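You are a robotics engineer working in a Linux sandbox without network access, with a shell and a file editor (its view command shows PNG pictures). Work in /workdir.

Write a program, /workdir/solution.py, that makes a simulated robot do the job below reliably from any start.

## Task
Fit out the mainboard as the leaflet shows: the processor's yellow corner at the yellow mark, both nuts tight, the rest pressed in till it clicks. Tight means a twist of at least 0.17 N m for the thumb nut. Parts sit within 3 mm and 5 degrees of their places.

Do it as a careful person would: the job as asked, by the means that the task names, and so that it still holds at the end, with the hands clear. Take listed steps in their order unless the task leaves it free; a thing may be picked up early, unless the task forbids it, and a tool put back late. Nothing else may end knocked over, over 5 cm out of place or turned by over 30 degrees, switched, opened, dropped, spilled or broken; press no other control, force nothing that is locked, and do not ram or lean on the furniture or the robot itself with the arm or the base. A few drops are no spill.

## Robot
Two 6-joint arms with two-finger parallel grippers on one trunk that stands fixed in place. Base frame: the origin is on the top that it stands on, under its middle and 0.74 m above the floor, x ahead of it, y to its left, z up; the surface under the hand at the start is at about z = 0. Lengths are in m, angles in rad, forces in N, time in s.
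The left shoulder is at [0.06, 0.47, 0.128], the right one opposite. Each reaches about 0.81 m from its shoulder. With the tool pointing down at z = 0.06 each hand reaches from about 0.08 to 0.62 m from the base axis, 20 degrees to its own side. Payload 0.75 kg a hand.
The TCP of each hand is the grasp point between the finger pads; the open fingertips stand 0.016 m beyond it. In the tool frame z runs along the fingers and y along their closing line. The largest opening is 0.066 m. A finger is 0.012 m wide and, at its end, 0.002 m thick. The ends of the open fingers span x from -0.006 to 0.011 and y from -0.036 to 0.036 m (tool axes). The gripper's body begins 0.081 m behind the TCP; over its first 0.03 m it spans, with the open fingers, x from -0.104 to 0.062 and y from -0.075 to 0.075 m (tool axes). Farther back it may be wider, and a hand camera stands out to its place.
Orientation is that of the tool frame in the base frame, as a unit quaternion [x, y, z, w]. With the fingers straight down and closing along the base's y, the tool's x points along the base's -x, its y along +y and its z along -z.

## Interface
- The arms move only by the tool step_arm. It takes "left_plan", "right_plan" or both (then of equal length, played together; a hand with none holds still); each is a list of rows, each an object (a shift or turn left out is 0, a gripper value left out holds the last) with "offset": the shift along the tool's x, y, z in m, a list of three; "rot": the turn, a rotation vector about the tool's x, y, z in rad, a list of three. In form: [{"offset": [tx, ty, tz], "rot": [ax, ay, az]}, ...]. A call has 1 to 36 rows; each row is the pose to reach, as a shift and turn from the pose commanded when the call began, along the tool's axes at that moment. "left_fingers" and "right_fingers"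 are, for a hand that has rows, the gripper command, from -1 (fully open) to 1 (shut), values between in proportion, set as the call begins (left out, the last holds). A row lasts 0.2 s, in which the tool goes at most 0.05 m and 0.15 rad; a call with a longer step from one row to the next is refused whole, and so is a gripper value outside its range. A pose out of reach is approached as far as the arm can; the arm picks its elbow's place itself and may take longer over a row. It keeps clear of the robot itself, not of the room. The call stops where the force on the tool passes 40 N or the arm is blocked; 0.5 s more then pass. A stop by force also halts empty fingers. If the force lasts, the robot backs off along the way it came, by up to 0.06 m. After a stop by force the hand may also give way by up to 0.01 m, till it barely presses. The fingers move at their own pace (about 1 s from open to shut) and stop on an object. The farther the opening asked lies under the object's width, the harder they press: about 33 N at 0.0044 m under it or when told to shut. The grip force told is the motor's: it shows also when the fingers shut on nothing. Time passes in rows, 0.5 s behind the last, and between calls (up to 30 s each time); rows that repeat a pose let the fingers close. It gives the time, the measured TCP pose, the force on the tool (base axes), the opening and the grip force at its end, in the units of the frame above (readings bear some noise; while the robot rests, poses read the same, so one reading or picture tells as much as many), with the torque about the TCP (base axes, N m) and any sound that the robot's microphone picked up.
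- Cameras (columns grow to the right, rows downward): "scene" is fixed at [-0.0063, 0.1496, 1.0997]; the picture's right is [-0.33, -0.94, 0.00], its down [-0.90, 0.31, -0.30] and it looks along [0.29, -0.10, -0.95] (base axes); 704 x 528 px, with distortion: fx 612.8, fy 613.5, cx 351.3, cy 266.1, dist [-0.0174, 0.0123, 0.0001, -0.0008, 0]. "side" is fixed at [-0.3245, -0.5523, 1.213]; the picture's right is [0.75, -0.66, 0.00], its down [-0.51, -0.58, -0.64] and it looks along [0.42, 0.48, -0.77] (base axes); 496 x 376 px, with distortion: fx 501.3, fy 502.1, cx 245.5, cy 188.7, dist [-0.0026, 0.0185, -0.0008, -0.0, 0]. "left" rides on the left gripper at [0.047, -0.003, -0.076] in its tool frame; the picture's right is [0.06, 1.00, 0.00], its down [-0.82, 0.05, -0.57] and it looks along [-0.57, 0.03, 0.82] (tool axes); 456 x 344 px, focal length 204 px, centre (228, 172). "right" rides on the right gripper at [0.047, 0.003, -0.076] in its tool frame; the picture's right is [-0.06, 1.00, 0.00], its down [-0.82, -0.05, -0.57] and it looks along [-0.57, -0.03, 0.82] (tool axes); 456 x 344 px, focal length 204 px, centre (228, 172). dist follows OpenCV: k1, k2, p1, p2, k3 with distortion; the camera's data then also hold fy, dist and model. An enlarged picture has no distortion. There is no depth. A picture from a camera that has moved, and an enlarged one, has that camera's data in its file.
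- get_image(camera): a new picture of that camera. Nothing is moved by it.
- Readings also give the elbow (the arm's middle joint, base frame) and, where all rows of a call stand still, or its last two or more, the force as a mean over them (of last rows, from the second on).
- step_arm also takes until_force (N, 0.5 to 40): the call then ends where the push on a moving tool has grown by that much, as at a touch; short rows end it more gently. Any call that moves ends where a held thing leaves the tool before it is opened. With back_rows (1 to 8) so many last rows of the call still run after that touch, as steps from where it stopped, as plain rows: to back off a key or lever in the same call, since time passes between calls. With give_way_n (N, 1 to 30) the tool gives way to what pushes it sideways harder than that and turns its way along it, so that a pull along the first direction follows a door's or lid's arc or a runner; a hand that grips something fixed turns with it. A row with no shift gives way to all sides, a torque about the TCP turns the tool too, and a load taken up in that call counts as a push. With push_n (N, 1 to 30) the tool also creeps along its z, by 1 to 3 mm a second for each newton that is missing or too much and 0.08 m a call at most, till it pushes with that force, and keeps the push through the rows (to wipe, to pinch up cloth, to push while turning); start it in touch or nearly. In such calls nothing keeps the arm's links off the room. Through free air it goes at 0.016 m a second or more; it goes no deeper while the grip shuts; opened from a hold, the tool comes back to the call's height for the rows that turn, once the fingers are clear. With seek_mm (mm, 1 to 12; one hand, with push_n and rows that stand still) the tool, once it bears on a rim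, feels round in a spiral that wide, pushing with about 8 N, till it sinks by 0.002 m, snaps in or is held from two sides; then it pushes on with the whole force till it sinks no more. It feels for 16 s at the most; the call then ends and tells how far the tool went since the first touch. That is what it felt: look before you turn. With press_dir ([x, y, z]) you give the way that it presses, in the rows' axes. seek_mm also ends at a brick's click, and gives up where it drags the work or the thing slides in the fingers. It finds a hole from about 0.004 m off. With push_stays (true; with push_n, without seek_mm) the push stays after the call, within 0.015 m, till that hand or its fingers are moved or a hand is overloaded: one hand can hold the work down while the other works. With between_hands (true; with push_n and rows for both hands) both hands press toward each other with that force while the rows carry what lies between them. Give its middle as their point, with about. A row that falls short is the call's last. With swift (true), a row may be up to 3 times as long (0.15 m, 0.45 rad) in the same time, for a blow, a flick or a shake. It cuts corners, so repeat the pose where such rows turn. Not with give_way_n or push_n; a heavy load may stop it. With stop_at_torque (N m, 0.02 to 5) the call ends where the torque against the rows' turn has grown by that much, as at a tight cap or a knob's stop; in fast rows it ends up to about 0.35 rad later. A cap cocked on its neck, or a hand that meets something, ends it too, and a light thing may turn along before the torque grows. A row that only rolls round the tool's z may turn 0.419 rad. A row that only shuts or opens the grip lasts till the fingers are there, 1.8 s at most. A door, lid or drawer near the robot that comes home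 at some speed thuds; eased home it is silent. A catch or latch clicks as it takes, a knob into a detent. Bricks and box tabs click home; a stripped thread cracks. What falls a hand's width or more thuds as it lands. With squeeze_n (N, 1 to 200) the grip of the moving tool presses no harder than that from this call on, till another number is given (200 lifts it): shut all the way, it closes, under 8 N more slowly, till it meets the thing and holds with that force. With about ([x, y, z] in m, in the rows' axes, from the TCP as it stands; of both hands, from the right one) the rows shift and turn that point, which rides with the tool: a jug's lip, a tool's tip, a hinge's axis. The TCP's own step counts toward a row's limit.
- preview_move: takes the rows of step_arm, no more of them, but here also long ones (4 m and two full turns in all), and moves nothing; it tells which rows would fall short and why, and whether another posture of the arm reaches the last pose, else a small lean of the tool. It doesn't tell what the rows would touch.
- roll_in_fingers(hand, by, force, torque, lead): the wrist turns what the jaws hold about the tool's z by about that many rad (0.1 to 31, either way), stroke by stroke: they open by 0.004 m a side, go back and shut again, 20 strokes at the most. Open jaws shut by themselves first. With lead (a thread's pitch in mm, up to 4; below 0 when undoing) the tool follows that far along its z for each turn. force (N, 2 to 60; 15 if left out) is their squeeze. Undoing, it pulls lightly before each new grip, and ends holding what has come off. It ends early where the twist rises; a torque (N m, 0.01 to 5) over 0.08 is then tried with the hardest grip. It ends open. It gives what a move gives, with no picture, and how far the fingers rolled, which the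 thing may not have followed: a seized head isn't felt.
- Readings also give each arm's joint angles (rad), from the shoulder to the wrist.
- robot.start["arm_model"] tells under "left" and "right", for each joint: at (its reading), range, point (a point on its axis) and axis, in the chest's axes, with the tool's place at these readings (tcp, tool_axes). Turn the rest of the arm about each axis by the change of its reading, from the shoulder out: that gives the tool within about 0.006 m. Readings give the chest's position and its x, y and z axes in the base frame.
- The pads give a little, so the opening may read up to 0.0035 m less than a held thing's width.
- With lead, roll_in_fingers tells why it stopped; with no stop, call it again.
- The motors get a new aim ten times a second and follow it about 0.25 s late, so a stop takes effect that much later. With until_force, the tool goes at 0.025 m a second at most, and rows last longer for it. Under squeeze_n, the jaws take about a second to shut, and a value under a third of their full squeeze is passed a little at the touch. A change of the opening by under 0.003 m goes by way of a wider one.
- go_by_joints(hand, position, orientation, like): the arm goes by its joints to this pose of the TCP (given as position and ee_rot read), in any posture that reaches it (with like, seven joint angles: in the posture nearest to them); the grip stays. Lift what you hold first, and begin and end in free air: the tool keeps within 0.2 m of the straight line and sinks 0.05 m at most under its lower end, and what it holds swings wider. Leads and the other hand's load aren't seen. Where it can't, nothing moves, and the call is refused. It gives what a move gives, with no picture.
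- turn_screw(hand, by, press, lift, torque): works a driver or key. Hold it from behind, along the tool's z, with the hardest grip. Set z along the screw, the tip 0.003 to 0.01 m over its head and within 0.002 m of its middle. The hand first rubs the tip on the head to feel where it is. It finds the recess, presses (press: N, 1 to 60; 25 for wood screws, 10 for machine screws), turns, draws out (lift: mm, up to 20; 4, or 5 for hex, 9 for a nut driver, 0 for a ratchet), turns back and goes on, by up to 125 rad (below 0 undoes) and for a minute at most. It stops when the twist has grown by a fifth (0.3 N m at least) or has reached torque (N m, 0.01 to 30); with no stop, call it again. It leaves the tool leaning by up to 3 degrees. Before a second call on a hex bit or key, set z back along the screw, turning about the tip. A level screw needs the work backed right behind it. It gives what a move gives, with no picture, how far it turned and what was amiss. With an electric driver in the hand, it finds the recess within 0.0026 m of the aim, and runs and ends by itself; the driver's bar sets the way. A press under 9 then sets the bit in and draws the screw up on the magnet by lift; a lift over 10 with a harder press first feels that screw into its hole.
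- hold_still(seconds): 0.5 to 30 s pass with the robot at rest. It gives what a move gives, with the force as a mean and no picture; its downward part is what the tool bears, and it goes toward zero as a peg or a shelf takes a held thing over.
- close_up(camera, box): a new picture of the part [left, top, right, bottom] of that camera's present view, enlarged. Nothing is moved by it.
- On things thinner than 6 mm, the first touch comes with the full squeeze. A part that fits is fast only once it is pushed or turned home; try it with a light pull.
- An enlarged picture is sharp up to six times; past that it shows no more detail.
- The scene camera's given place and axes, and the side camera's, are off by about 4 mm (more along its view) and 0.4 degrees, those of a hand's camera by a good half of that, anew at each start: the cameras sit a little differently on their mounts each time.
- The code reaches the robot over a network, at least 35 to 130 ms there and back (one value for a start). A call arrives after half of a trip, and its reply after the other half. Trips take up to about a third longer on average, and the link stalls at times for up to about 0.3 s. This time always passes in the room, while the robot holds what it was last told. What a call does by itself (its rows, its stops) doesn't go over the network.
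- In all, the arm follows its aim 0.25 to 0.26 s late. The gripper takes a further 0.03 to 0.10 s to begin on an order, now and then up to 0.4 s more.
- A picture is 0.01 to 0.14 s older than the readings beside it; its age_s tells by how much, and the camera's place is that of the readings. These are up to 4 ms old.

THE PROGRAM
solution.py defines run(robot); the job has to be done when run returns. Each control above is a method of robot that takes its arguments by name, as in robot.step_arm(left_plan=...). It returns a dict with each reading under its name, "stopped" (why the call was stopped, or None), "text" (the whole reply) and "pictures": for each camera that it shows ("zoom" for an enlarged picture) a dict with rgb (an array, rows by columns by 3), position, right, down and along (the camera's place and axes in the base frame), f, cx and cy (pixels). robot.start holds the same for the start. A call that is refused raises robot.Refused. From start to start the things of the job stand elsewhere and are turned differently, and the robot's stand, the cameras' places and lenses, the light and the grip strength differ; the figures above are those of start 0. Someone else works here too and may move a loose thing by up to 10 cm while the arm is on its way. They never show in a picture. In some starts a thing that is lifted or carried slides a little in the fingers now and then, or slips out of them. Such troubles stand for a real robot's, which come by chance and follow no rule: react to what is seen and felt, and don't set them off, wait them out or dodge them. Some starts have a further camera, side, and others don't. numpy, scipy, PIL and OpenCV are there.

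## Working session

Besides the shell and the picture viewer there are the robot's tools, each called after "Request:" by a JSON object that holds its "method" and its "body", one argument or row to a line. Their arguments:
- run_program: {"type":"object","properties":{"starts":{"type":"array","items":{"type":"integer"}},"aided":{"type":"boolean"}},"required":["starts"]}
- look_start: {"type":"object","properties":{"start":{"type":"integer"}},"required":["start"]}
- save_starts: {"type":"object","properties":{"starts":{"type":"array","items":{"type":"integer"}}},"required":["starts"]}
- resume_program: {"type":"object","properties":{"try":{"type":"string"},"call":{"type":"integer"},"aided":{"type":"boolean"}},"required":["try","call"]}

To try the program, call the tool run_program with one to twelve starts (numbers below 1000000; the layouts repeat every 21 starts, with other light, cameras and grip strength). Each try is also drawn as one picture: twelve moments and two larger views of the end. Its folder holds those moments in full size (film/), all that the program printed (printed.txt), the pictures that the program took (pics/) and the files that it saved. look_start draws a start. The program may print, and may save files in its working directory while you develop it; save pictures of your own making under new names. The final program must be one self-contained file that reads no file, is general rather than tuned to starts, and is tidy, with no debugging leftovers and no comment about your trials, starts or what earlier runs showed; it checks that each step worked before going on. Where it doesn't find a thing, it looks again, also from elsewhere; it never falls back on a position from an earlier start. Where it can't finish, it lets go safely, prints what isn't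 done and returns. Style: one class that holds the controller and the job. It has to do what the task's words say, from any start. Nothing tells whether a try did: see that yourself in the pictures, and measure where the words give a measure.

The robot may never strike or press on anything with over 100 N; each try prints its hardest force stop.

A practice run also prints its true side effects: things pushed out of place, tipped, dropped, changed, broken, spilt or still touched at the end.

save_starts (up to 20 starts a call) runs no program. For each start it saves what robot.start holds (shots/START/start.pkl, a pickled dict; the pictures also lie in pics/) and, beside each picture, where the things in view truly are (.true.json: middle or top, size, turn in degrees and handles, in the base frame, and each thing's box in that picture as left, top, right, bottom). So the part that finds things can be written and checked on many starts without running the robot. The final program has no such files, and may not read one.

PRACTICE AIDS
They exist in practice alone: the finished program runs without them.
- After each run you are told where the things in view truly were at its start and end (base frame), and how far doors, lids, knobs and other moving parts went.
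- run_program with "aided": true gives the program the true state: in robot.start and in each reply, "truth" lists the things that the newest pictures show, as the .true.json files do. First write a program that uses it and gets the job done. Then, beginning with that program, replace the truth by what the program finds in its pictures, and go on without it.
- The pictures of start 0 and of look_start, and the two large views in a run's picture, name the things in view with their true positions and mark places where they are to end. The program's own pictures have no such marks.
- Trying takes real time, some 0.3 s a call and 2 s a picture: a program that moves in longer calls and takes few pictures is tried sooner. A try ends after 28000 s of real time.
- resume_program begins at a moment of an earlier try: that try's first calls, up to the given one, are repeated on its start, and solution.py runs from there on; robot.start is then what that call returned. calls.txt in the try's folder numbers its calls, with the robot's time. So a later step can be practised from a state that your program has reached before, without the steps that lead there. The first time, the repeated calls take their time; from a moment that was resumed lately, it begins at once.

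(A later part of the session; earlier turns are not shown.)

View /tmp/b.png

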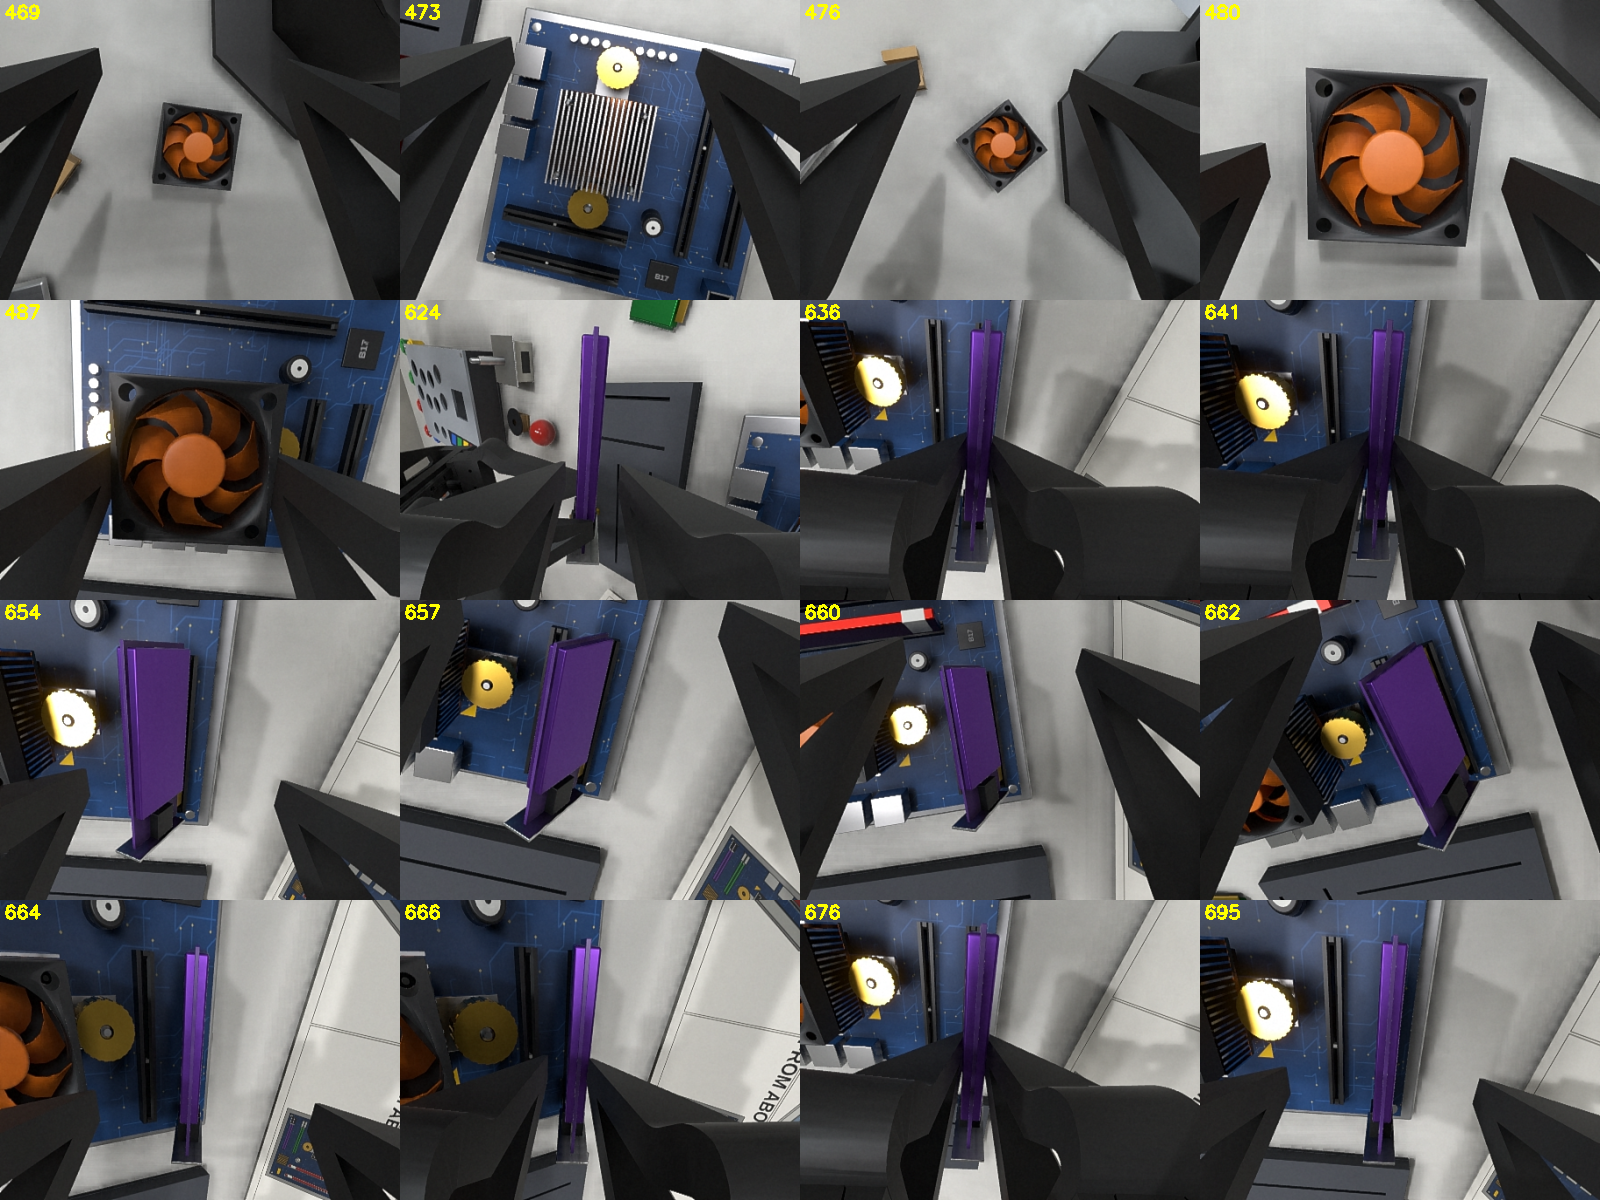

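View /tmp/a.png

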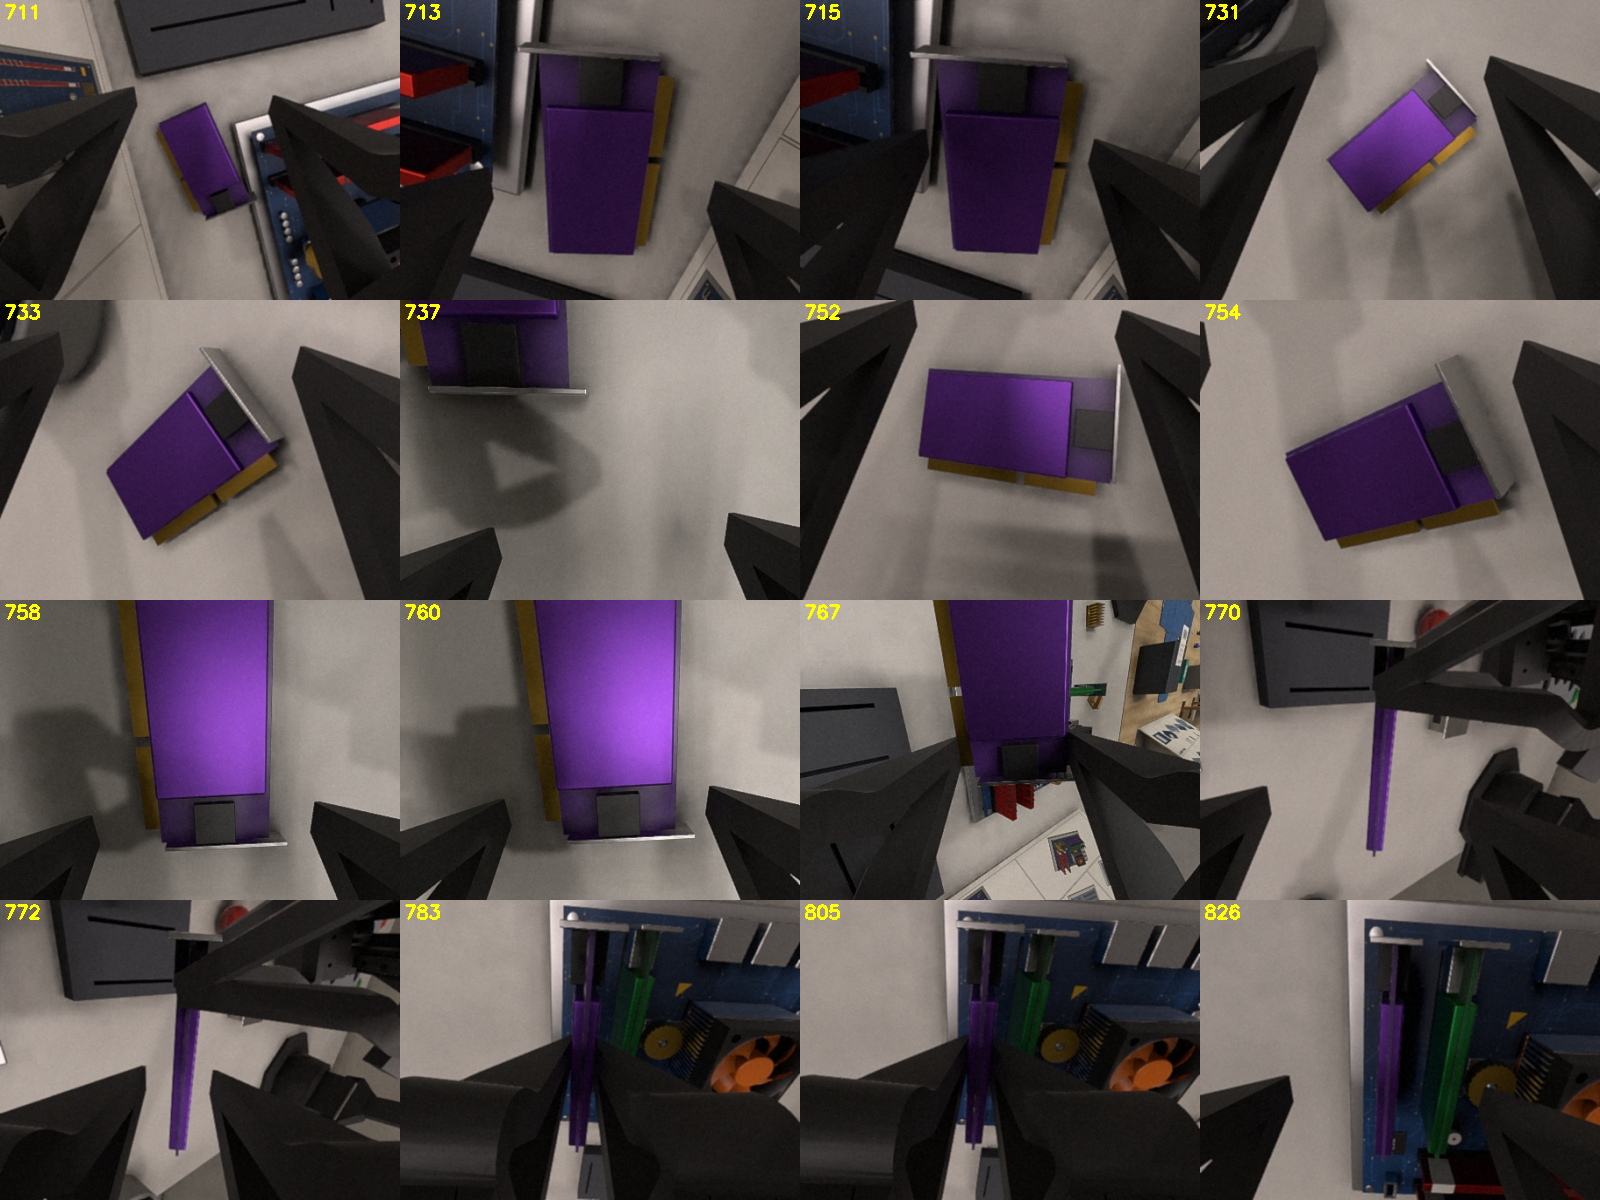

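```bash
cd /workdir; cmp solution.py /tmp/final_v2.py && echo same; wc -l solution.py; ls runs | tail -8
```

```text
same
2041 solution.py
043_start68
043_start73
044_start112
044_start113
044_start114
044_start116
044_start117
044_start118
```

Request:
{"method": "run_program", "body": {
  "starts": [119,120,122,124,126,128,130,132]
}}

```text
start 119: the program ran to its end; ended at 1326 s after 794 calls; force stops 0; side effects: none; picture: runs/045_start119/film.png
truly, at the start (base frame, m): mainboard test rig middle [0.235, 0.156, 0.026], turned -90.0 degrees; processor middle [0.25, 0.316, 0.017], turned -84.0 degrees; processor cooler middle [0.34, 0.369, 0.021], turned 19.0 degrees; thumb nut middle [0.488, 0.279, 0.008], turned -14.0 degrees; thumb nut middle [0.476, 0.428, 0.008], turned -76.0 degrees; cooler fan middle [0.382, 0.476, 0.008], turned -23.0 degrees; memory module middle [0.431, 0.001, 0.028], turned -94.0 degrees; memory module middle [0.429, -0.039, 0.028], turned -94.0 degrees; network card middle [0.479, 0.171, 0.006], turned 108.0 degrees; sound card middle [0.16, -0.082, 0.006], turned 65.0 degrees; chip heat sink middle [0.37, 0.179, 0.008], turned -3.0 degrees; boot stick middle [0.427, -0.075, 0.029], turned -94.0 degrees; beeper middle [0.25, 0.398, 0.007], turned 163.0 degrees; arcade stick case middle [0.33, -0.44, 0.026], turned -90.0 degrees; leaflet middle [0.629, -0.44, 0.133], turned -90.0 degrees; shaft sleeve middle [0.395, -0.25, 0.016], turned -90.0 degrees
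truly, at the end (base frame, m): mainboard test rig middle [0.235, 0.156, 0.026], turned -90.0 degrees; processor middle [0.257, 0.178, 0.026], turned -90.0 degrees; processor cooler middle [0.256, 0.177, 0.05], turned -90.0 degrees; thumb nut middle [0.3, 0.178, 0.042], turned 4.0 degrees; thumb nut middle [0.214, 0.178, 0.042], turned -86.0 degrees; cooler fan middle [0.256, 0.177, 0.073], turned -90.0 degrees; memory module middle [0.253, 0.081, 0.039], turned -90.0 degrees; memory module middle [0.254, 0.111, 0.039], turned -90.0 degrees; network card middle [0.187, 0.193, 0.049], turned -90.0 degrees; sound card middle [0.159, 0.192, 0.049], turned -90.0 degrees; chip heat sink middle [0.166, 0.119, 0.029], turned -90.0 degrees; boot stick middle [0.167, 0.082, 0.045], turned 90.0 degrees; beeper middle [0.205, 0.135, 0.029], turned 136.0 degrees; address label middle [0.203, 0.645, 0.075], turned -90.0 degrees; label feeder middle [0.246, 0.645, 0.038], turned -90.0 degrees; switch box middle [0.045, 0.63, 0.009], turned -90.0 degrees
The processor is in.
The cooler is in.
The first nut took a twist of up to 0.31 N m.
The first nut is in.
The second nut took a twist of up to 0.28 N m.
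The second nut is in.
The beeper is in.
The fan is in.
The first memory module is in.
Setback with the second memory module: it has slipped out of the fingers.
Setback with the second memory module: the arm was stopped on its way.
The second memory module is in.
The sound card is in.
The network card is in.
The heat sink is in.
The boot stick is in.
The mainboard is fitted out.

start 120: the program ran to its end; ended at 1238 s after 743 calls; force stops 0; side effects: none; picture: runs/045_start120/film.png
truly, at the start (base frame, m): mainboard test rig middle [0.244, 0.167, 0.026], turned -178.0 degrees; processor middle [0.163, 0.314, 0.017], turned -98.0 degrees; processor cooler middle [0.372, 0.341, 0.021], turned -98.0 degrees; thumb nut middle [0.445, 0.258, 0.008], turned -120.0 degrees; thumb nut middle [0.475, 0.329, 0.008], turned 118.0 degrees; cooler fan middle [0.226, 0.457, 0.008], turned -3.0 degrees; memory module middle [0.344, 0.002, 0.028], turned -89.0 degrees; memory module middle [0.344, -0.038, 0.028], turned -89.0 degrees; network card middle [0.422, 0.159, 0.006], turned 2.0 degrees; sound card middle [0.183, -0.001, 0.015], turned -95.0 degrees; chip heat sink middle [0.25, 0.369, 0.008], turned -11.0 degrees; boot stick middle [0.345, -0.074, 0.029], turned -89.0 degrees; beeper middle [0.403, 0.102, 0.007], turned 46.0 degrees; card holder middle [0.314, -0.028, 0.008], turned -89.0 degrees; ball top middle [0.33, -0.175, 0.016], turned -90.0 degrees; small orange button middle [0.395, -0.185, 0.015], turned -90.0 degrees
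truly, at the end (base frame, m): mainboard test rig middle [0.244, 0.167, 0.026], turned -178.0 degrees; processor middle [0.267, 0.145, 0.026], turned -178.0 degrees; processor cooler middle [0.267, 0.147, 0.05], turned -177.0 degrees; thumb nut middle [0.269, 0.103, 0.042], turned 143.0 degrees; thumb nut middle [0.266, 0.189, 0.042], turned 32.0 degrees; cooler fan middle [0.267, 0.147, 0.073], turned -86.0 degrees; memory module middle [0.17, 0.146, 0.039], turned -178.0 degrees; memory module middle [0.2, 0.147, 0.039], turned -178.0 degrees; network card middle [0.279, 0.216, 0.049], turned -178.0 degrees; sound card middle [0.279, 0.244, 0.049], turned -178.0 degrees; chip heat sink middle [0.205, 0.234, 0.029], turned -178.0 degrees; boot stick middle [0.169, 0.232, 0.045], turned 3.0 degrees; beeper middle [0.222, 0.196, 0.029], turned 32.0 degrees; address label middle [0.203, 0.645, 0.075], turned -90.0 degrees; label feeder middle [0.246, 0.645, 0.038], turned -90.0 degrees; switch box middle [0.045, 0.63, 0.009], turned -90.0 degrees
The processor is in.
The cooler is in.
The first nut took a twist of up to 0.34 N m.
The first nut is in.
The second nut took a twist of up to 0.54 N m.
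The second nut is in.
The beeper is in.
The fan is in.
The first memory module is in.
The second memory module is in.
The sound card is in.
The network card is in.
The heat sink is in.
The boot stick is in.
The mainboard is fitted out.

start 122: the program ran to its end; ended at 1197 s after 755 calls; force stops 0; side effects: none; picture: runs/045_start122/film.png
truly, at the start (base frame, m): mainboard test rig middle [0.25, 0.235, 0.026], turned -172.0 degrees; processor middle [0.268, 0.427, 0.017], turned -82.0 degrees; processor cooler middle [0.447, 0.264, 0.021], turned -30.0 degrees; thumb nut middle [0.486, 0.389, 0.008], turned -80.0 degrees; thumb nut middle [0.379, 0.537, 0.008], turned 63.0 degrees; cooler fan middle [0.252, 0.502, 0.008], turned -72.0 degrees; memory module middle [0.407, 0.012, 0.028], turned -93.0 degrees; memory module middle [0.405, -0.028, 0.028], turned -93.0 degrees; network card middle [0.168, 0.008, 0.006], turned 47.0 degrees; sound card middle [0.276, -0.009, 0.038], turned -93.0 degrees; chip heat sink middle [0.42, 0.483, 0.008], turned 93.0 degrees; boot stick middle [0.403, -0.064, 0.029], turned -93.0 degrees; beeper middle [0.489, 0.433, 0.007], turned 125.0 degrees; card holder middle [0.375, -0.016, 0.008], turned -93.0 degrees; ball top middle [0.33, -0.125, 0.016], turned -90.0 degrees; small orange button middle [0.395, -0.135, 0.015], turned -90.0 degrees
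truly, at the end (base frame, m): mainboard test rig middle [0.25, 0.235, 0.026], turned -172.0 degrees; processor middle [0.275, 0.216, 0.026], turned -172.0 degrees; processor cooler middle [0.273, 0.217, 0.05], turned 8.0 degrees; thumb nut middle [0.28, 0.173, 0.042], turned 163.0 degrees; thumb nut middle [0.269, 0.258, 0.042], turned -55.0 degrees; cooler fan middle [0.273, 0.217, 0.073], turned -172.0 degrees; memory module middle [0.178, 0.206, 0.04], turned -172.0 degrees; memory module middle [0.208, 0.21, 0.039], turned -172.0 degrees; network card middle [0.279, 0.287, 0.049], turned -172.0 degrees; sound card middle [0.276, 0.315, 0.05], turned -172.0 degrees; chip heat sink middle [0.204, 0.298, 0.029], turned 7.0 degrees; boot stick middle [0.168, 0.292, 0.046], turned -173.0 degrees; beeper middle [0.225, 0.262, 0.029], turned 41.0 degrees; address label middle [0.203, 0.695, 0.075], turned -90.0 degrees; label feeder middle [0.246, 0.695, 0.038], turned -90.0 degrees; switch box middle [0.045, 0.68, 0.009], turned -90.0 degrees
The processor is in.
The cooler is in.
The first nut took a twist of up to 0.77 N m.
The first nut is in.
The second nut took a twist of up to 0.53 N m.
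The second nut is in.
The beeper is in.
The fan is in.
Setback with the first memory module: it does not sit in its place.
The first memory module is in.
The second memory module is in.
The sound card is in.
The network card is in.
The heat sink is in.
The boot stick is in.
The mainboard is fitted out.

start 124: the program ran to its end; ended at 1284 s after 845 calls; force stops 0; side effects: none; picture: runs/045_start124/film.png
truly, at the start (base frame, m): mainboard test rig middle [0.349, 0.19, 0.026], turned -95.0 degrees; processor middle [0.185, 0.274, 0.017], turned -91.0 degrees; processor cooler middle [0.135, 0.068, 0.021], turned 30.0 degrees; thumb nut middle [0.462, 0.34, 0.008], turned 87.0 degrees; thumb nut middle [0.362, 0.38, 0.008], turned 21.0 degrees; cooler fan middle [0.271, 0.478, 0.008], turned 34.0 degrees; memory module middle [0.354, -0.018, 0.028], turned -88.0 degrees; memory module middle [0.356, -0.058, 0.028], turned -88.0 degrees; network card middle [0.124, 0.208, 0.006], turned -74.0 degrees; sound card middle [0.238, -0.135, 0.015], turned 4.0 degrees; chip heat sink middle [0.384, 0.454, 0.008], turned -37.0 degrees; boot stick middle [0.357, -0.094, 0.029], turned -88.0 degrees; beeper middle [0.47, 0.422, 0.007], turned 19.0 degrees; card holder middle [0.325, -0.049, 0.008], turned -88.0 degrees; ball top middle [0.33, -0.175, 0.016], turned -90.0 degrees; small orange button middle [0.395, -0.185, 0.015], turned -90.0 degrees
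truly, at the end (base frame, m): mainboard test rig middle [0.349, 0.19, 0.026], turned -95.0 degrees; processor middle [0.373, 0.21, 0.026], turned -95.0 degrees; processor cooler middle [0.372, 0.21, 0.05], turned 86.0 degrees; thumb nut middle [0.416, 0.206, 0.042], turned 50.0 degrees; thumb nut middle [0.33, 0.214, 0.042], turned -17.0 degrees; cooler fan middle [0.372, 0.21, 0.073], turned -4.0 degrees; memory module middle [0.361, 0.114, 0.039], turned -95.0 degrees; memory module middle [0.363, 0.143, 0.039], turned -95.0 degrees; network card middle [0.304, 0.23, 0.049], turned -95.0 degrees; sound card middle [0.276, 0.233, 0.049], turned -95.0 degrees; chip heat sink middle [0.277, 0.159, 0.029], turned 85.0 degrees; boot stick middle [0.275, 0.124, 0.046], turned -95.0 degrees; beeper middle [0.317, 0.172, 0.029], turned -48.0 degrees; address label middle [0.203, 0.645, 0.075], turned -90.0 degrees; label feeder middle [0.246, 0.645, 0.038], turned -90.0 degrees; arcade stick case middle [0.33, -0.44, 0.026], turned -90.0 degrees
The processor is in.
The cooler is in.
Setback with the first nut: it is not where it was seen.
The first nut took a twist of up to 0.47 N m.
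The first nut is in.
The second nut took a twist of up to 0.48 N m.
The second nut is in.
The beeper is in.
The fan is in.
The first memory module is in.
The second memory module is in.
The sound card is in.
The network card is in.
The heat sink is in.
The boot stick is in.
The mainboard is fitted out.

start 126: the program ran to its end; ended at 1245 s after 777 calls; force stops 0; side effects: none; picture: runs/045_start126/film.png
truly, at the start (base frame, m): mainboard test rig middle [0.294, 0.184, 0.026], turned -88.0 degrees; processor middle [0.292, 0.332, 0.017], turned -93.0 degrees; processor cooler middle [0.211, 0.444, 0.021], turned -27.0 degrees; thumb nut middle [0.429, 0.348, 0.008], turned 150.0 degrees; thumb nut middle [0.441, 0.222, 0.008], turned -19.0 degrees; cooler fan middle [0.077, 0.227, 0.008], turned -102.0 degrees; memory module middle [0.375, -0.025, 0.028], turned -98.0 degrees; memory module middle [0.369, -0.064, 0.028], turned -98.0 degrees; network card middle [0.11, -0.067, 0.006], turned -9.0 degrees; sound card middle [0.336, 0.05, 0.01], turned -10.0 degrees; chip heat sink middle [0.381, 0.411, 0.008], turned -124.0 degrees; boot stick middle [0.364, -0.1, 0.029], turned -98.0 degrees; beeper middle [0.209, 0.362, 0.007], turned 166.0 degrees; arcade stick case middle [0.28, -0.44, 0.026], turned -90.0 degrees; leaflet middle [0.579, -0.44, 0.133], turned -90.0 degrees; shaft sleeve middle [0.345, -0.25, 0.016], turned -90.0 degrees
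truly, at the end (base frame, m): mainboard test rig middle [0.294, 0.184, 0.026], turned -88.0 degrees; processor middle [0.315, 0.206, 0.026], turned -88.0 degrees; processor cooler middle [0.314, 0.206, 0.05], turned -87.0 degrees; thumb nut middle [0.272, 0.205, 0.042], turned 151.0 degrees; thumb nut middle [0.358, 0.207, 0.042], turned -54.0 degrees; cooler fan middle [0.314, 0.206, 0.073], turned -87.0 degrees; memory module middle [0.314, 0.139, 0.039], turned -88.0 degrees; memory module middle [0.314, 0.109, 0.039], turned -88.0 degrees; network card middle [0.245, 0.219, 0.049], turned -88.0 degrees; sound card middle [0.217, 0.218, 0.049], turned -88.0 degrees; chip heat sink middle [0.226, 0.145, 0.029], turned 92.0 degrees; boot stick middle [0.228, 0.109, 0.047], turned 92.0 degrees; beeper middle [0.264, 0.162, 0.029], turned 139.0 degrees; address label middle [0.153, 0.645, 0.075], turned -90.0 degrees; label feeder middle [0.196, 0.645, 0.038], turned -90.0 degrees; arcade stick case middle [0.28, -0.44, 0.026], turned -90.0 degrees
The processor is in.
The cooler is in.
Setback with the first nut: it is not where it was seen.
The first nut took a twist of up to 0.49 N m.
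The first nut is in.
The second nut took a twist of up to 0.36 N m.
The second nut is in.
The beeper is in.
The fan is in.
The first memory module is in.
The second memory module is in.
The network card is in.
The sound card is in.
The heat sink is in.
The boot stick is in.
The mainboard is fitted out.

start 128: the program ran to its end; ended at 1397 s after 888 calls; force stops 0; side effects: none; picture: runs/045_start128/film.png
truly, at the start (base frame, m): mainboard test rig middle [0.366, 0.165, 0.026], turned -87.0 degrees; processor middle [0.219, 0.239, 0.017], turned -92.0 degrees; processor cooler middle [0.573, 0.448, 0.021], turned 55.0 degrees; thumb nut middle [0.393, 0.373, 0.008], turned 54.0 degrees; thumb nut middle [0.36, 0.465, 0.008], turned -25.0 degrees; cooler fan middle [0.129, 0.242, 0.008], turned -78.0 degrees; memory module middle [0.392, -0.045, 0.028], turned -92.0 degrees; memory module middle [0.391, -0.085, 0.028], turned -92.0 degrees; network card middle [0.188, 0.104, 0.006], turned 86.0 degrees; sound card middle [0.167, -0.033, 0.006], turned 89.0 degrees; chip heat sink middle [0.278, 0.37, 0.008], turned 92.0 degrees; boot stick middle [0.39, -0.121, 0.029], turned -92.0 degrees; beeper middle [0.448, 0.397, 0.007], turned 153.0 degrees; arcade stick case middle [0.33, -0.44, 0.026], turned -90.0 degrees; leaflet middle [0.629, -0.44, 0.133], turned -90.0 degrees; shaft sleeve middle [0.395, -0.25, 0.016], turned -90.0 degrees
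truly, at the end (base frame, m): mainboard test rig middle [0.366, 0.165, 0.026], turned -87.0 degrees; processor middle [0.387, 0.188, 0.026], turned -87.0 degrees; processor cooler middle [0.386, 0.188, 0.05], turned -85.0 degrees; thumb nut middle [0.344, 0.185, 0.042], turned 58.0 degrees; thumb nut middle [0.43, 0.19, 0.042], turned -69.0 degrees; cooler fan middle [0.386, 0.188, 0.073], turned -85.0 degrees; memory module middle [0.387, 0.121, 0.039], turned -87.0 degrees; memory module middle [0.388, 0.091, 0.039], turned -87.0 degrees; network card middle [0.316, 0.198, 0.049], turned -87.0 degrees; sound card middle [0.288, 0.197, 0.049], turned -87.0 degrees; chip heat sink middle [0.299, 0.124, 0.029], turned -87.0 degrees; boot stick middle [0.302, 0.088, 0.047], turned -87.0 degrees; beeper middle [0.337, 0.142, 0.029], turned 96.0 degrees; address label middle [0.203, 0.645, 0.075], turned -90.0 degrees; label feeder middle [0.246, 0.645, 0.038], turned -90.0 degrees; switch box middle [0.045, 0.63, 0.009], turned -90.0 degrees
truly, parts that move: blue mailer right inner wall turns from 90 (shut) to 0 (open) degrees: -0 at the start, -0 to -0 on the way, -0 at the end
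The processor is in.
The cooler is in.
The first nut took a twist of up to 0.47 N m.
The first nut is in.
The second nut took a twist of up to 0.42 N m.
The second nut is in.
The beeper is in.
The fan is in.
The first memory module is in.
The second memory module is in.
Setback with the sound card: it does not sit in its place.
The sound card is in.
The network card is in.
The heat sink is in.
The boot stick is in.
The mainboard is fitted out.

start 130: the program ran to its end; ended at 1128 s after 724 calls; force stops 0; side effects: none; picture: runs/045_start130/film.png
truly, at the start (base frame, m): mainboard test rig middle [0.269, 0.185, 0.026], turned -89.0 degrees; processor middle [0.285, 0.343, 0.017], turned -80.0 degrees; processor cooler middle [0.297, 0.481, 0.021], turned -97.0 degrees; thumb nut middle [0.473, 0.323, 0.008], turned -121.0 degrees; thumb nut middle [0.434, 0.432, 0.008], turned 133.0 degrees; cooler fan middle [0.525, 0.468, 0.008], turned 151.0 degrees; memory module middle [0.388, 0.02, 0.028], turned -96.0 degrees; memory module middle [0.384, -0.02, 0.028], turned -96.0 degrees; network card middle [0.296, 0.0, 0.038], turned -96.0 degrees; sound card middle [0.393, -0.106, 0.006], turned -180.0 degrees; chip heat sink middle [0.419, 0.348, 0.008], turned 28.0 degrees; boot stick middle [0.38, -0.055, 0.029], turned -96.0 degrees; beeper middle [0.072, 0.245, 0.007], turned 167.0 degrees; arcade stick case middle [0.33, -0.44, 0.026], turned -90.0 degrees; leaflet middle [0.629, -0.44, 0.133], turned -90.0 degrees; shaft sleeve middle [0.395, -0.25, 0.016], turned -90.0 degrees
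truly, at the end (base frame, m): mainboard test rig middle [0.269, 0.185, 0.026], turned -89.0 degrees; processor middle [0.291, 0.207, 0.026], turned -89.0 degrees; processor cooler middle [0.289, 0.207, 0.05], turned -87.0 degrees; thumb nut middle [0.333, 0.209, 0.042], turned 164.0 degrees; thumb nut middle [0.248, 0.206, 0.042], turned 102.0 degrees; cooler fan middle [0.289, 0.207, 0.073], turned 93.0 degrees; memory module middle [0.289, 0.11, 0.039], turned -89.0 degrees; memory module middle [0.289, 0.14, 0.039], turned -89.0 degrees; network card middle [0.22, 0.221, 0.05], turned -89.0 degrees; sound card middle [0.192, 0.22, 0.049], turned -89.0 degrees; chip heat sink middle [0.201, 0.146, 0.029], turned -89.0 degrees; boot stick middle [0.202, 0.11, 0.047], turned -88.0 degrees; beeper middle [0.24, 0.163, 0.029], turned -177.0 degrees; address label middle [0.203, 0.645, 0.075], turned -90.0 degrees; label feeder middle [0.246, 0.645, 0.038], turned -90.0 degrees; switch box middle [0.045, 0.63, 0.009], turned -90.0 degrees
truly, parts that move: blue mailer right inner wall turns from 90 (shut) to 0 (open) degrees: -0 at the start, -0 to -0 on the way, -0 at the end
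The processor is in.
The cooler is in.
The first nut took a twist of up to 1.14 N m.
The first nut is in.
The second nut took a twist of up to 0.44 N m.
The second nut is in.
The beeper is in.
Setback with the fan: it is not where it was seen.
The fan is in.
The first memory module is in.
The second memory module is in.
The sound card is in.
The network card is in.
The heat sink is in.
The boot stick is in.
The mainboard is fitted out.

start 132: the program ran to its end; ended at 1087 s after 683 calls; force stops 0; side effects: none; picture: runs/045_start132/film.png
truly, at the start (base frame, m): mainboard test rig middle [0.161, 0.158, 0.026], turned 81.0 degrees; processor middle [0.242, 0.372, 0.017], turned -90.0 degrees; processor cooler middle [0.355, 0.305, 0.021], turned -103.0 degrees; thumb nut middle [0.362, 0.228, 0.008], turned 175.0 degrees; thumb nut middle [0.33, 0.377, 0.008], turned -15.0 degrees; cooler fan middle [0.368, 0.457, 0.008], turned 5.0 degrees; memory module middle [0.378, -0.035, 0.028], turned -90.0 degrees; memory module middle [0.377, -0.075, 0.028], turned -90.0 degrees; network card middle [0.175, -0.075, 0.006], turned 110.0 degrees; sound card middle [0.373, 0.134, 0.006], turned 79.0 degrees; chip heat sink middle [0.262, 0.314, 0.008], turned 105.0 degrees; boot stick middle [0.377, -0.111, 0.029], turned -90.0 degrees; beeper middle [0.196, 0.385, 0.007], turned -46.0 degrees; arcade stick case middle [0.33, -0.44, 0.026], turned -90.0 degrees; leaflet middle [0.629, -0.44, 0.133], turned -90.0 degrees; shaft sleeve middle [0.395, -0.25, 0.016], turned -90.0 degrees
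truly, at the end (base frame, m): mainboard test rig middle [0.161, 0.158, 0.026], turned 81.0 degrees; processor middle [0.136, 0.14, 0.026], turned 81.0 degrees; processor cooler middle [0.137, 0.14, 0.05], turned -97.0 degrees; thumb nut middle [0.093, 0.146, 0.042], turned 176.0 degrees; thumb nut middle [0.178, 0.133, 0.042], turned -20.0 degrees; cooler fan middle [0.137, 0.14, 0.073], turned -97.0 degrees; memory module middle [0.154, 0.235, 0.04], turned 81.0 degrees; memory module middle [0.15, 0.206, 0.039], turned 81.0 degrees; network card middle [0.203, 0.115, 0.049], turned 81.0 degrees; sound card middle [0.23, 0.111, 0.049], turned 81.0 degrees; chip heat sink middle [0.234, 0.185, 0.029], turned 81.0 degrees; boot stick middle [0.239, 0.22, 0.046], turned 82.0 degrees; beeper middle [0.194, 0.175, 0.029], turned -70.0 degrees; address label middle [0.203, 0.645, 0.075], turned -90.0 degrees; label feeder middle [0.246, 0.645, 0.038], turned -90.0 degrees; switch box middle [0.045, 0.63, 0.009], turned -90.0 degrees
The processor is in.
The cooler is in.
The first nut took a twist of up to 0.32 N m.
The first nut is in.
The second nut took a twist of up to 0.48 N m.
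The second nut is in.
The beeper is in.
The fan is in.
The first memory module is in.
The second memory module is in.
The network card is in.
The sound card is in.
The heat sink is in.
The boot stick is in.
The mainboard is fitted out.
```

```bash
cd /workdir; cat /tmp/ends.py; tail -3 /tmp/ends.txt; ls runs/045_start119 runs/045_start119/film
```

```text
import numpy as np,sys
S=[('cpu',[(-22,22)],26,360),('cooler',[(-22,22)],50.3,180),('nut',[(-22,65),(-22,-21)],42,0),('nut',[(-22,65),(-22,-21)],42,0),('fan',[(-22,22)],73,90),('ram',[(45,18),(75,18)],39,360),('ram',[(45,18),(75,18)],39,360),('net',[(-36,-48)],49,360),('snd',[(-36,-76)],49,360),('sink',[(37,-69)],29,180),('stick',[(73,-68)],46,180),('beeper',[(21,-30)],29,0)]
for l in open('/tmp/ends.txt'):
    p=[list(map(float,x.split())) for x in l.split('|')]; n,bx,by,a=p[0]; c,s=np.cos(np.radians(a)),np.sin(np.radians(a)); D=[];A=[]
    for (name,seats,z,sym),(x,y,zz,yaw) in zip(S,p[1:]):
        u=np.array([c*(x-bx)+s*(y-by),-s*(x-bx)+c*(y-by),zz])*1e3
        D.append((min(np.linalg.norm(u-(*q,z)) for q in seats),name)); A.append((abs((yaw-a+sym/2)%sym-sym/2) if sym else 0,name))
    print('%d worst %.1f mm (%s), %.0f deg (%s)'%(n,*max(D),*max(A)))
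116 .349 .174 98 | .331 .149 .026 98 | .332 .149 .05 -81 | .373 .155 .042 0 | .288 .143 .042 0 | .332 .149 .073 -171 | .321 .246 .039 98 | .325 .216 .04 98 | .402 .144 .049 98 | .43 .147 .049 98 | .413 .22 .029 -82 | .407 .256 .045 -83 | .376 .199 .029 0
117 .347 .144 2 | .324 .165 .026 3 | .324 .164 .05 -177 | .323 .208 .042 0 | .326 .122 .042 0 | .324 .164 .073 -177 | .421 .165 .04 2 | .391 .163 .039 2 | .312 .095 .049 2 | .313 .067 .049 2 | .386 .076 .029 2 | .422 .079 .045 2 | .369 .115 .029 0
118 .342 .174 -85 | .362 .198 .026 -85 | .361 .197 .05 -85 | .405 .201 .042 0 | .319 .195 .042 0 | .361 .197 .073 95 | .364 .131 .039 -85 | .366 .101 .039 -85 | .291 .207 .049 -85 | .264 .204 .049 -85 | .276 .132 .029 -86 | .28 .097 .045 -86 | .314 .151 .029 0
runs/045_start119:
calls.txt
film
film.png
pics
printed.txt
solution.py

runs/045_start119/film:
00_0s.png
01_74s.png
02_120s.png
03_154s.png
04_234s.png
05_322s.png
06_445s.png
07_623s.png
08_863s.png
09_1012s.png
10_1189s.png
11_1326s.png
```

View /workdir/runs/045_start119/film.png

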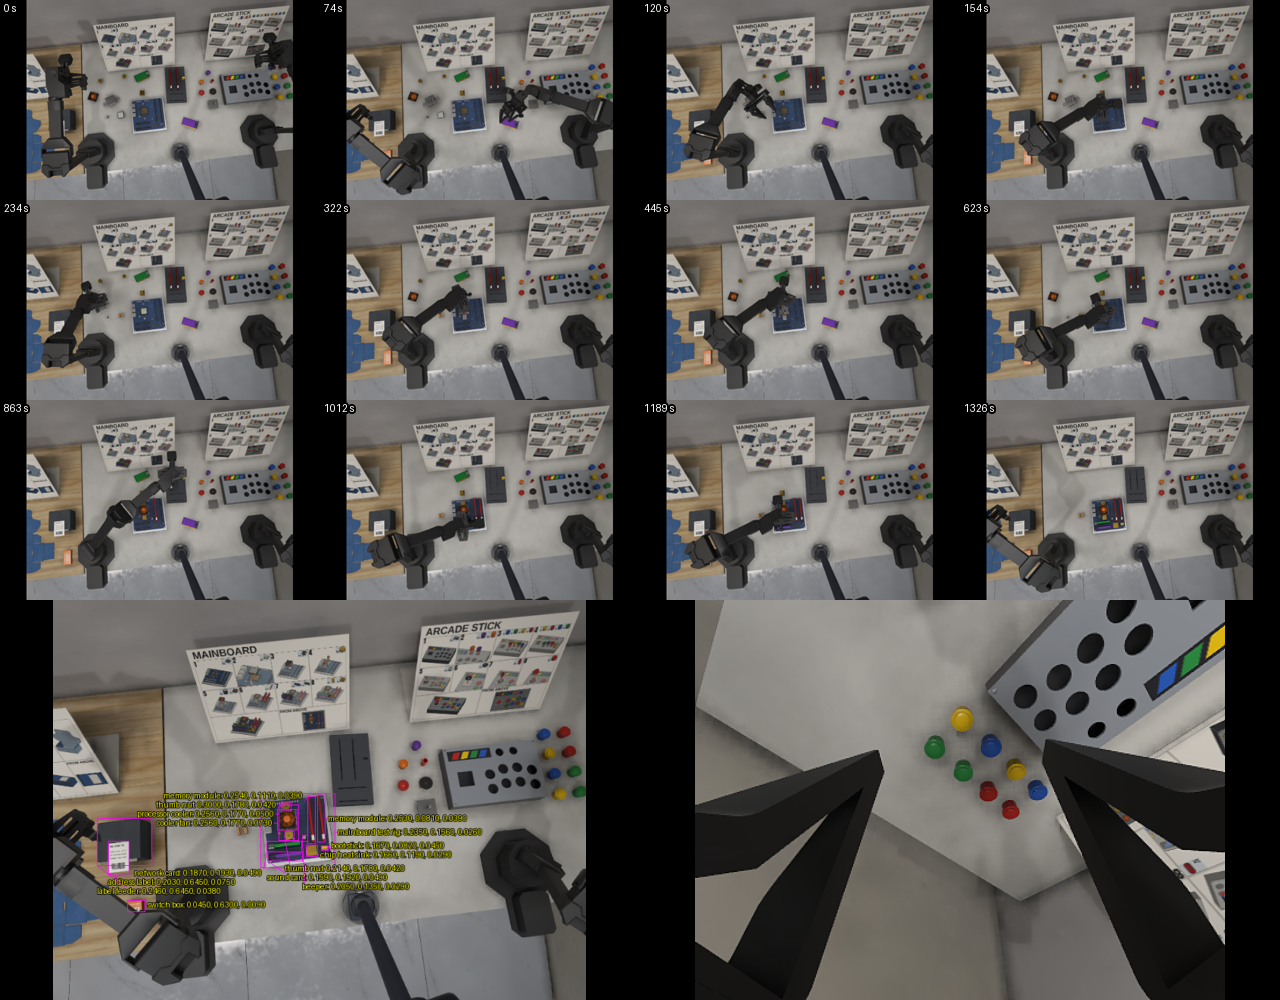

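```bash
cd /workdir; cat >> /tmp/ends.txt <<'E'
119 .235 .156 -90 | .257 .178 .026 -90 | .256 .177 .05 -90 | .3 .178 .042 0 | .214 .178 .042 0 | .256 .177 .073 -90 | .253 .081 .039 -90 | .254 .111 .039 -90 | .187 .193 .049 -90 | .159 .192 .049 -90 | .166 .119 .029 -90 | .167 .082 .045 90 | .205 .135 .029 0
120 .244 .167 -178 | .267 .145 .026 -178 | .267 .147 .05 -177 | .269 .103 .042 0 | .266 .189 .042 0 | .267 .147 .073 -86 | .17 .146 .039 -178 | .2 .147 .039 -178 | .279 .216 .049 -178 | .279 .244 .049 -178 | .205 .234 .029 -178 | .169 .232 .045 3 | .222 .196 .029 0
122 .25 .235 -172 | .275 .216 .026 -172 | .273 .217 .05 8 | .28 .173 .042 0 | .269 .258 .042 0 | .273 .217 .073 -172 | .178 .206 .04 -172 | .208 .21 .039 -172 | .279 .287 .049 -172 | .276 .315 .05 -172 | .204 .298 .029 7 | .168 .292 .046 -173 | .225 .262 .029 0
124 .349 .19 -95 | .373 .21 .026 -95 | .372 .21 .05 86 | .416 .206 .042 0 | .33 .214 .042 0 | .372 .21 .073 -4 | .361 .114 .039 -95 | .363 .143 .039 -95 | .304 .23 .049 -95 | .276 .233 .049 -95 | .277 .159 .029 85 | .275 .124 .046 -95 | .317 .172 .029 0
126 .294 .184 -88 | .315 .206 .026 -88 | .314 .206 .05 -87 | .272 .205 .042 0 | .358 .207 .042 0 | .314 .206 .073 -87 | .314 .139 .039 -88 | .314 .109 .039 -88 | .245 .219 .049 -88 | .217 .218 .049 -88 | .226 .145 .029 92 | .228 .109 .047 92 | .264 .162 .029 0
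128 .366 .165 -87 | .387 .188 .026 -87 | .386 .188 .05 -85 | .344 .185 .042 0 | .43 .19 .042 0 | .386 .188 .073 -85 | .387 .121 .039 -87 | .388 .091 .039 -87 | .316 .198 .049 -87 | .288 .197 .049 -87 | .299 .124 .029 -87 | .302 .088 .047 -87 | .337 .142 .029 0
130 .269 .185 -89 | .291 .207 .026 -89 | .289 .207 .05 -87 | .333 .209 .042 0 | .248 .206 .042 0 | .289 .207 .073 93 | .289 .11 .039 -89 | .289 .14 .039 -89 | .22 .221 .05 -89 | .192 .22 .049 -89 | .201 .146 .029 -89 | .202 .11 .047 -88 | .24 .163 .029 0
132 .161 .158 81 | .136 .14 .026 81 | .137 .14 .05 -97 | .093 .146 .042 0 | .178 .133 .042 0 | .137 .14 .073 -97 | .154 .235 .04 81 | .15 .206 .039 81 | .203 .115 .049 81 | .23 .111 .049 81 | .234 .185 .029 81 | .239 .22 .046 82 | .194 .175 .029 0
E
python3 /tmp/ends.py | tail -20; for s in 119 120 122 124 126 128 130 132; do echo == $s; grep -c -i click runs/045_start$s/calls.txt; done; head -20 runs/045_start126/calls.txt
```

```text
20 worst 1.0 mm (cooler), 2 deg (fan)
60 worst 1.3 mm (cooler), 2 deg (fan)
68 worst 1.2 mm (net), 2 deg (fan)
73 worst 1.9 mm (net), 1 deg (fan)
112 worst 1.0 mm (cooler), 1 deg (fan)
113 worst 2.1 mm (cooler), 1 deg (stick)
114 worst 1.6 mm (cooler), 2 deg (cooler)
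116 worst 2.1 mm (snd), 1 deg (stick)
117 worst 1.3 mm (cooler), 1 deg (fan)
118 worst 2.0 mm (stick), 1 deg (stick)
119 worst 1.4 mm (cooler), 0 deg (stick)
120 worst 1.7 mm (snd), 2 deg (fan)
122 worst 2.0 mm (cooler), 1 deg (stick)
124 worst 0.9 mm (cooler), 1 deg (fan)
126 worst 1.5 mm (cooler), 1 deg (fan)
128 worst 1.1 mm (stick), 2 deg (fan)
130 worst 1.7 mm (cooler), 2 deg (fan)
132 worst 1.6 mm (sink), 2 deg (fan)
== 119
0
== 120
0
== 122
0
== 124
0
== 126
0
== 128
0
== 130
0
== 132
0
1 3.6 s step_arm
2 4.4 s go_by_joints
3 7.6 s step_arm
4 8.4 s go_by_joints
5 8.6 s close_up
6 8.7 s close_up
7 8.8 s close_up
8 9.0 s close_up
9 9.1 s close_up
10 45.5 s step_arm
11 45.6 s close_up
12 45.7 s close_up
13 54.5 s step_arm
14 55.3 s step_arm
15 55.4 s close_up
16 55.5 s close_up
17 60.2 s step_arm
18 60.3 s close_up
19 60.4 s close_up
20 66.0 s step_arm
```

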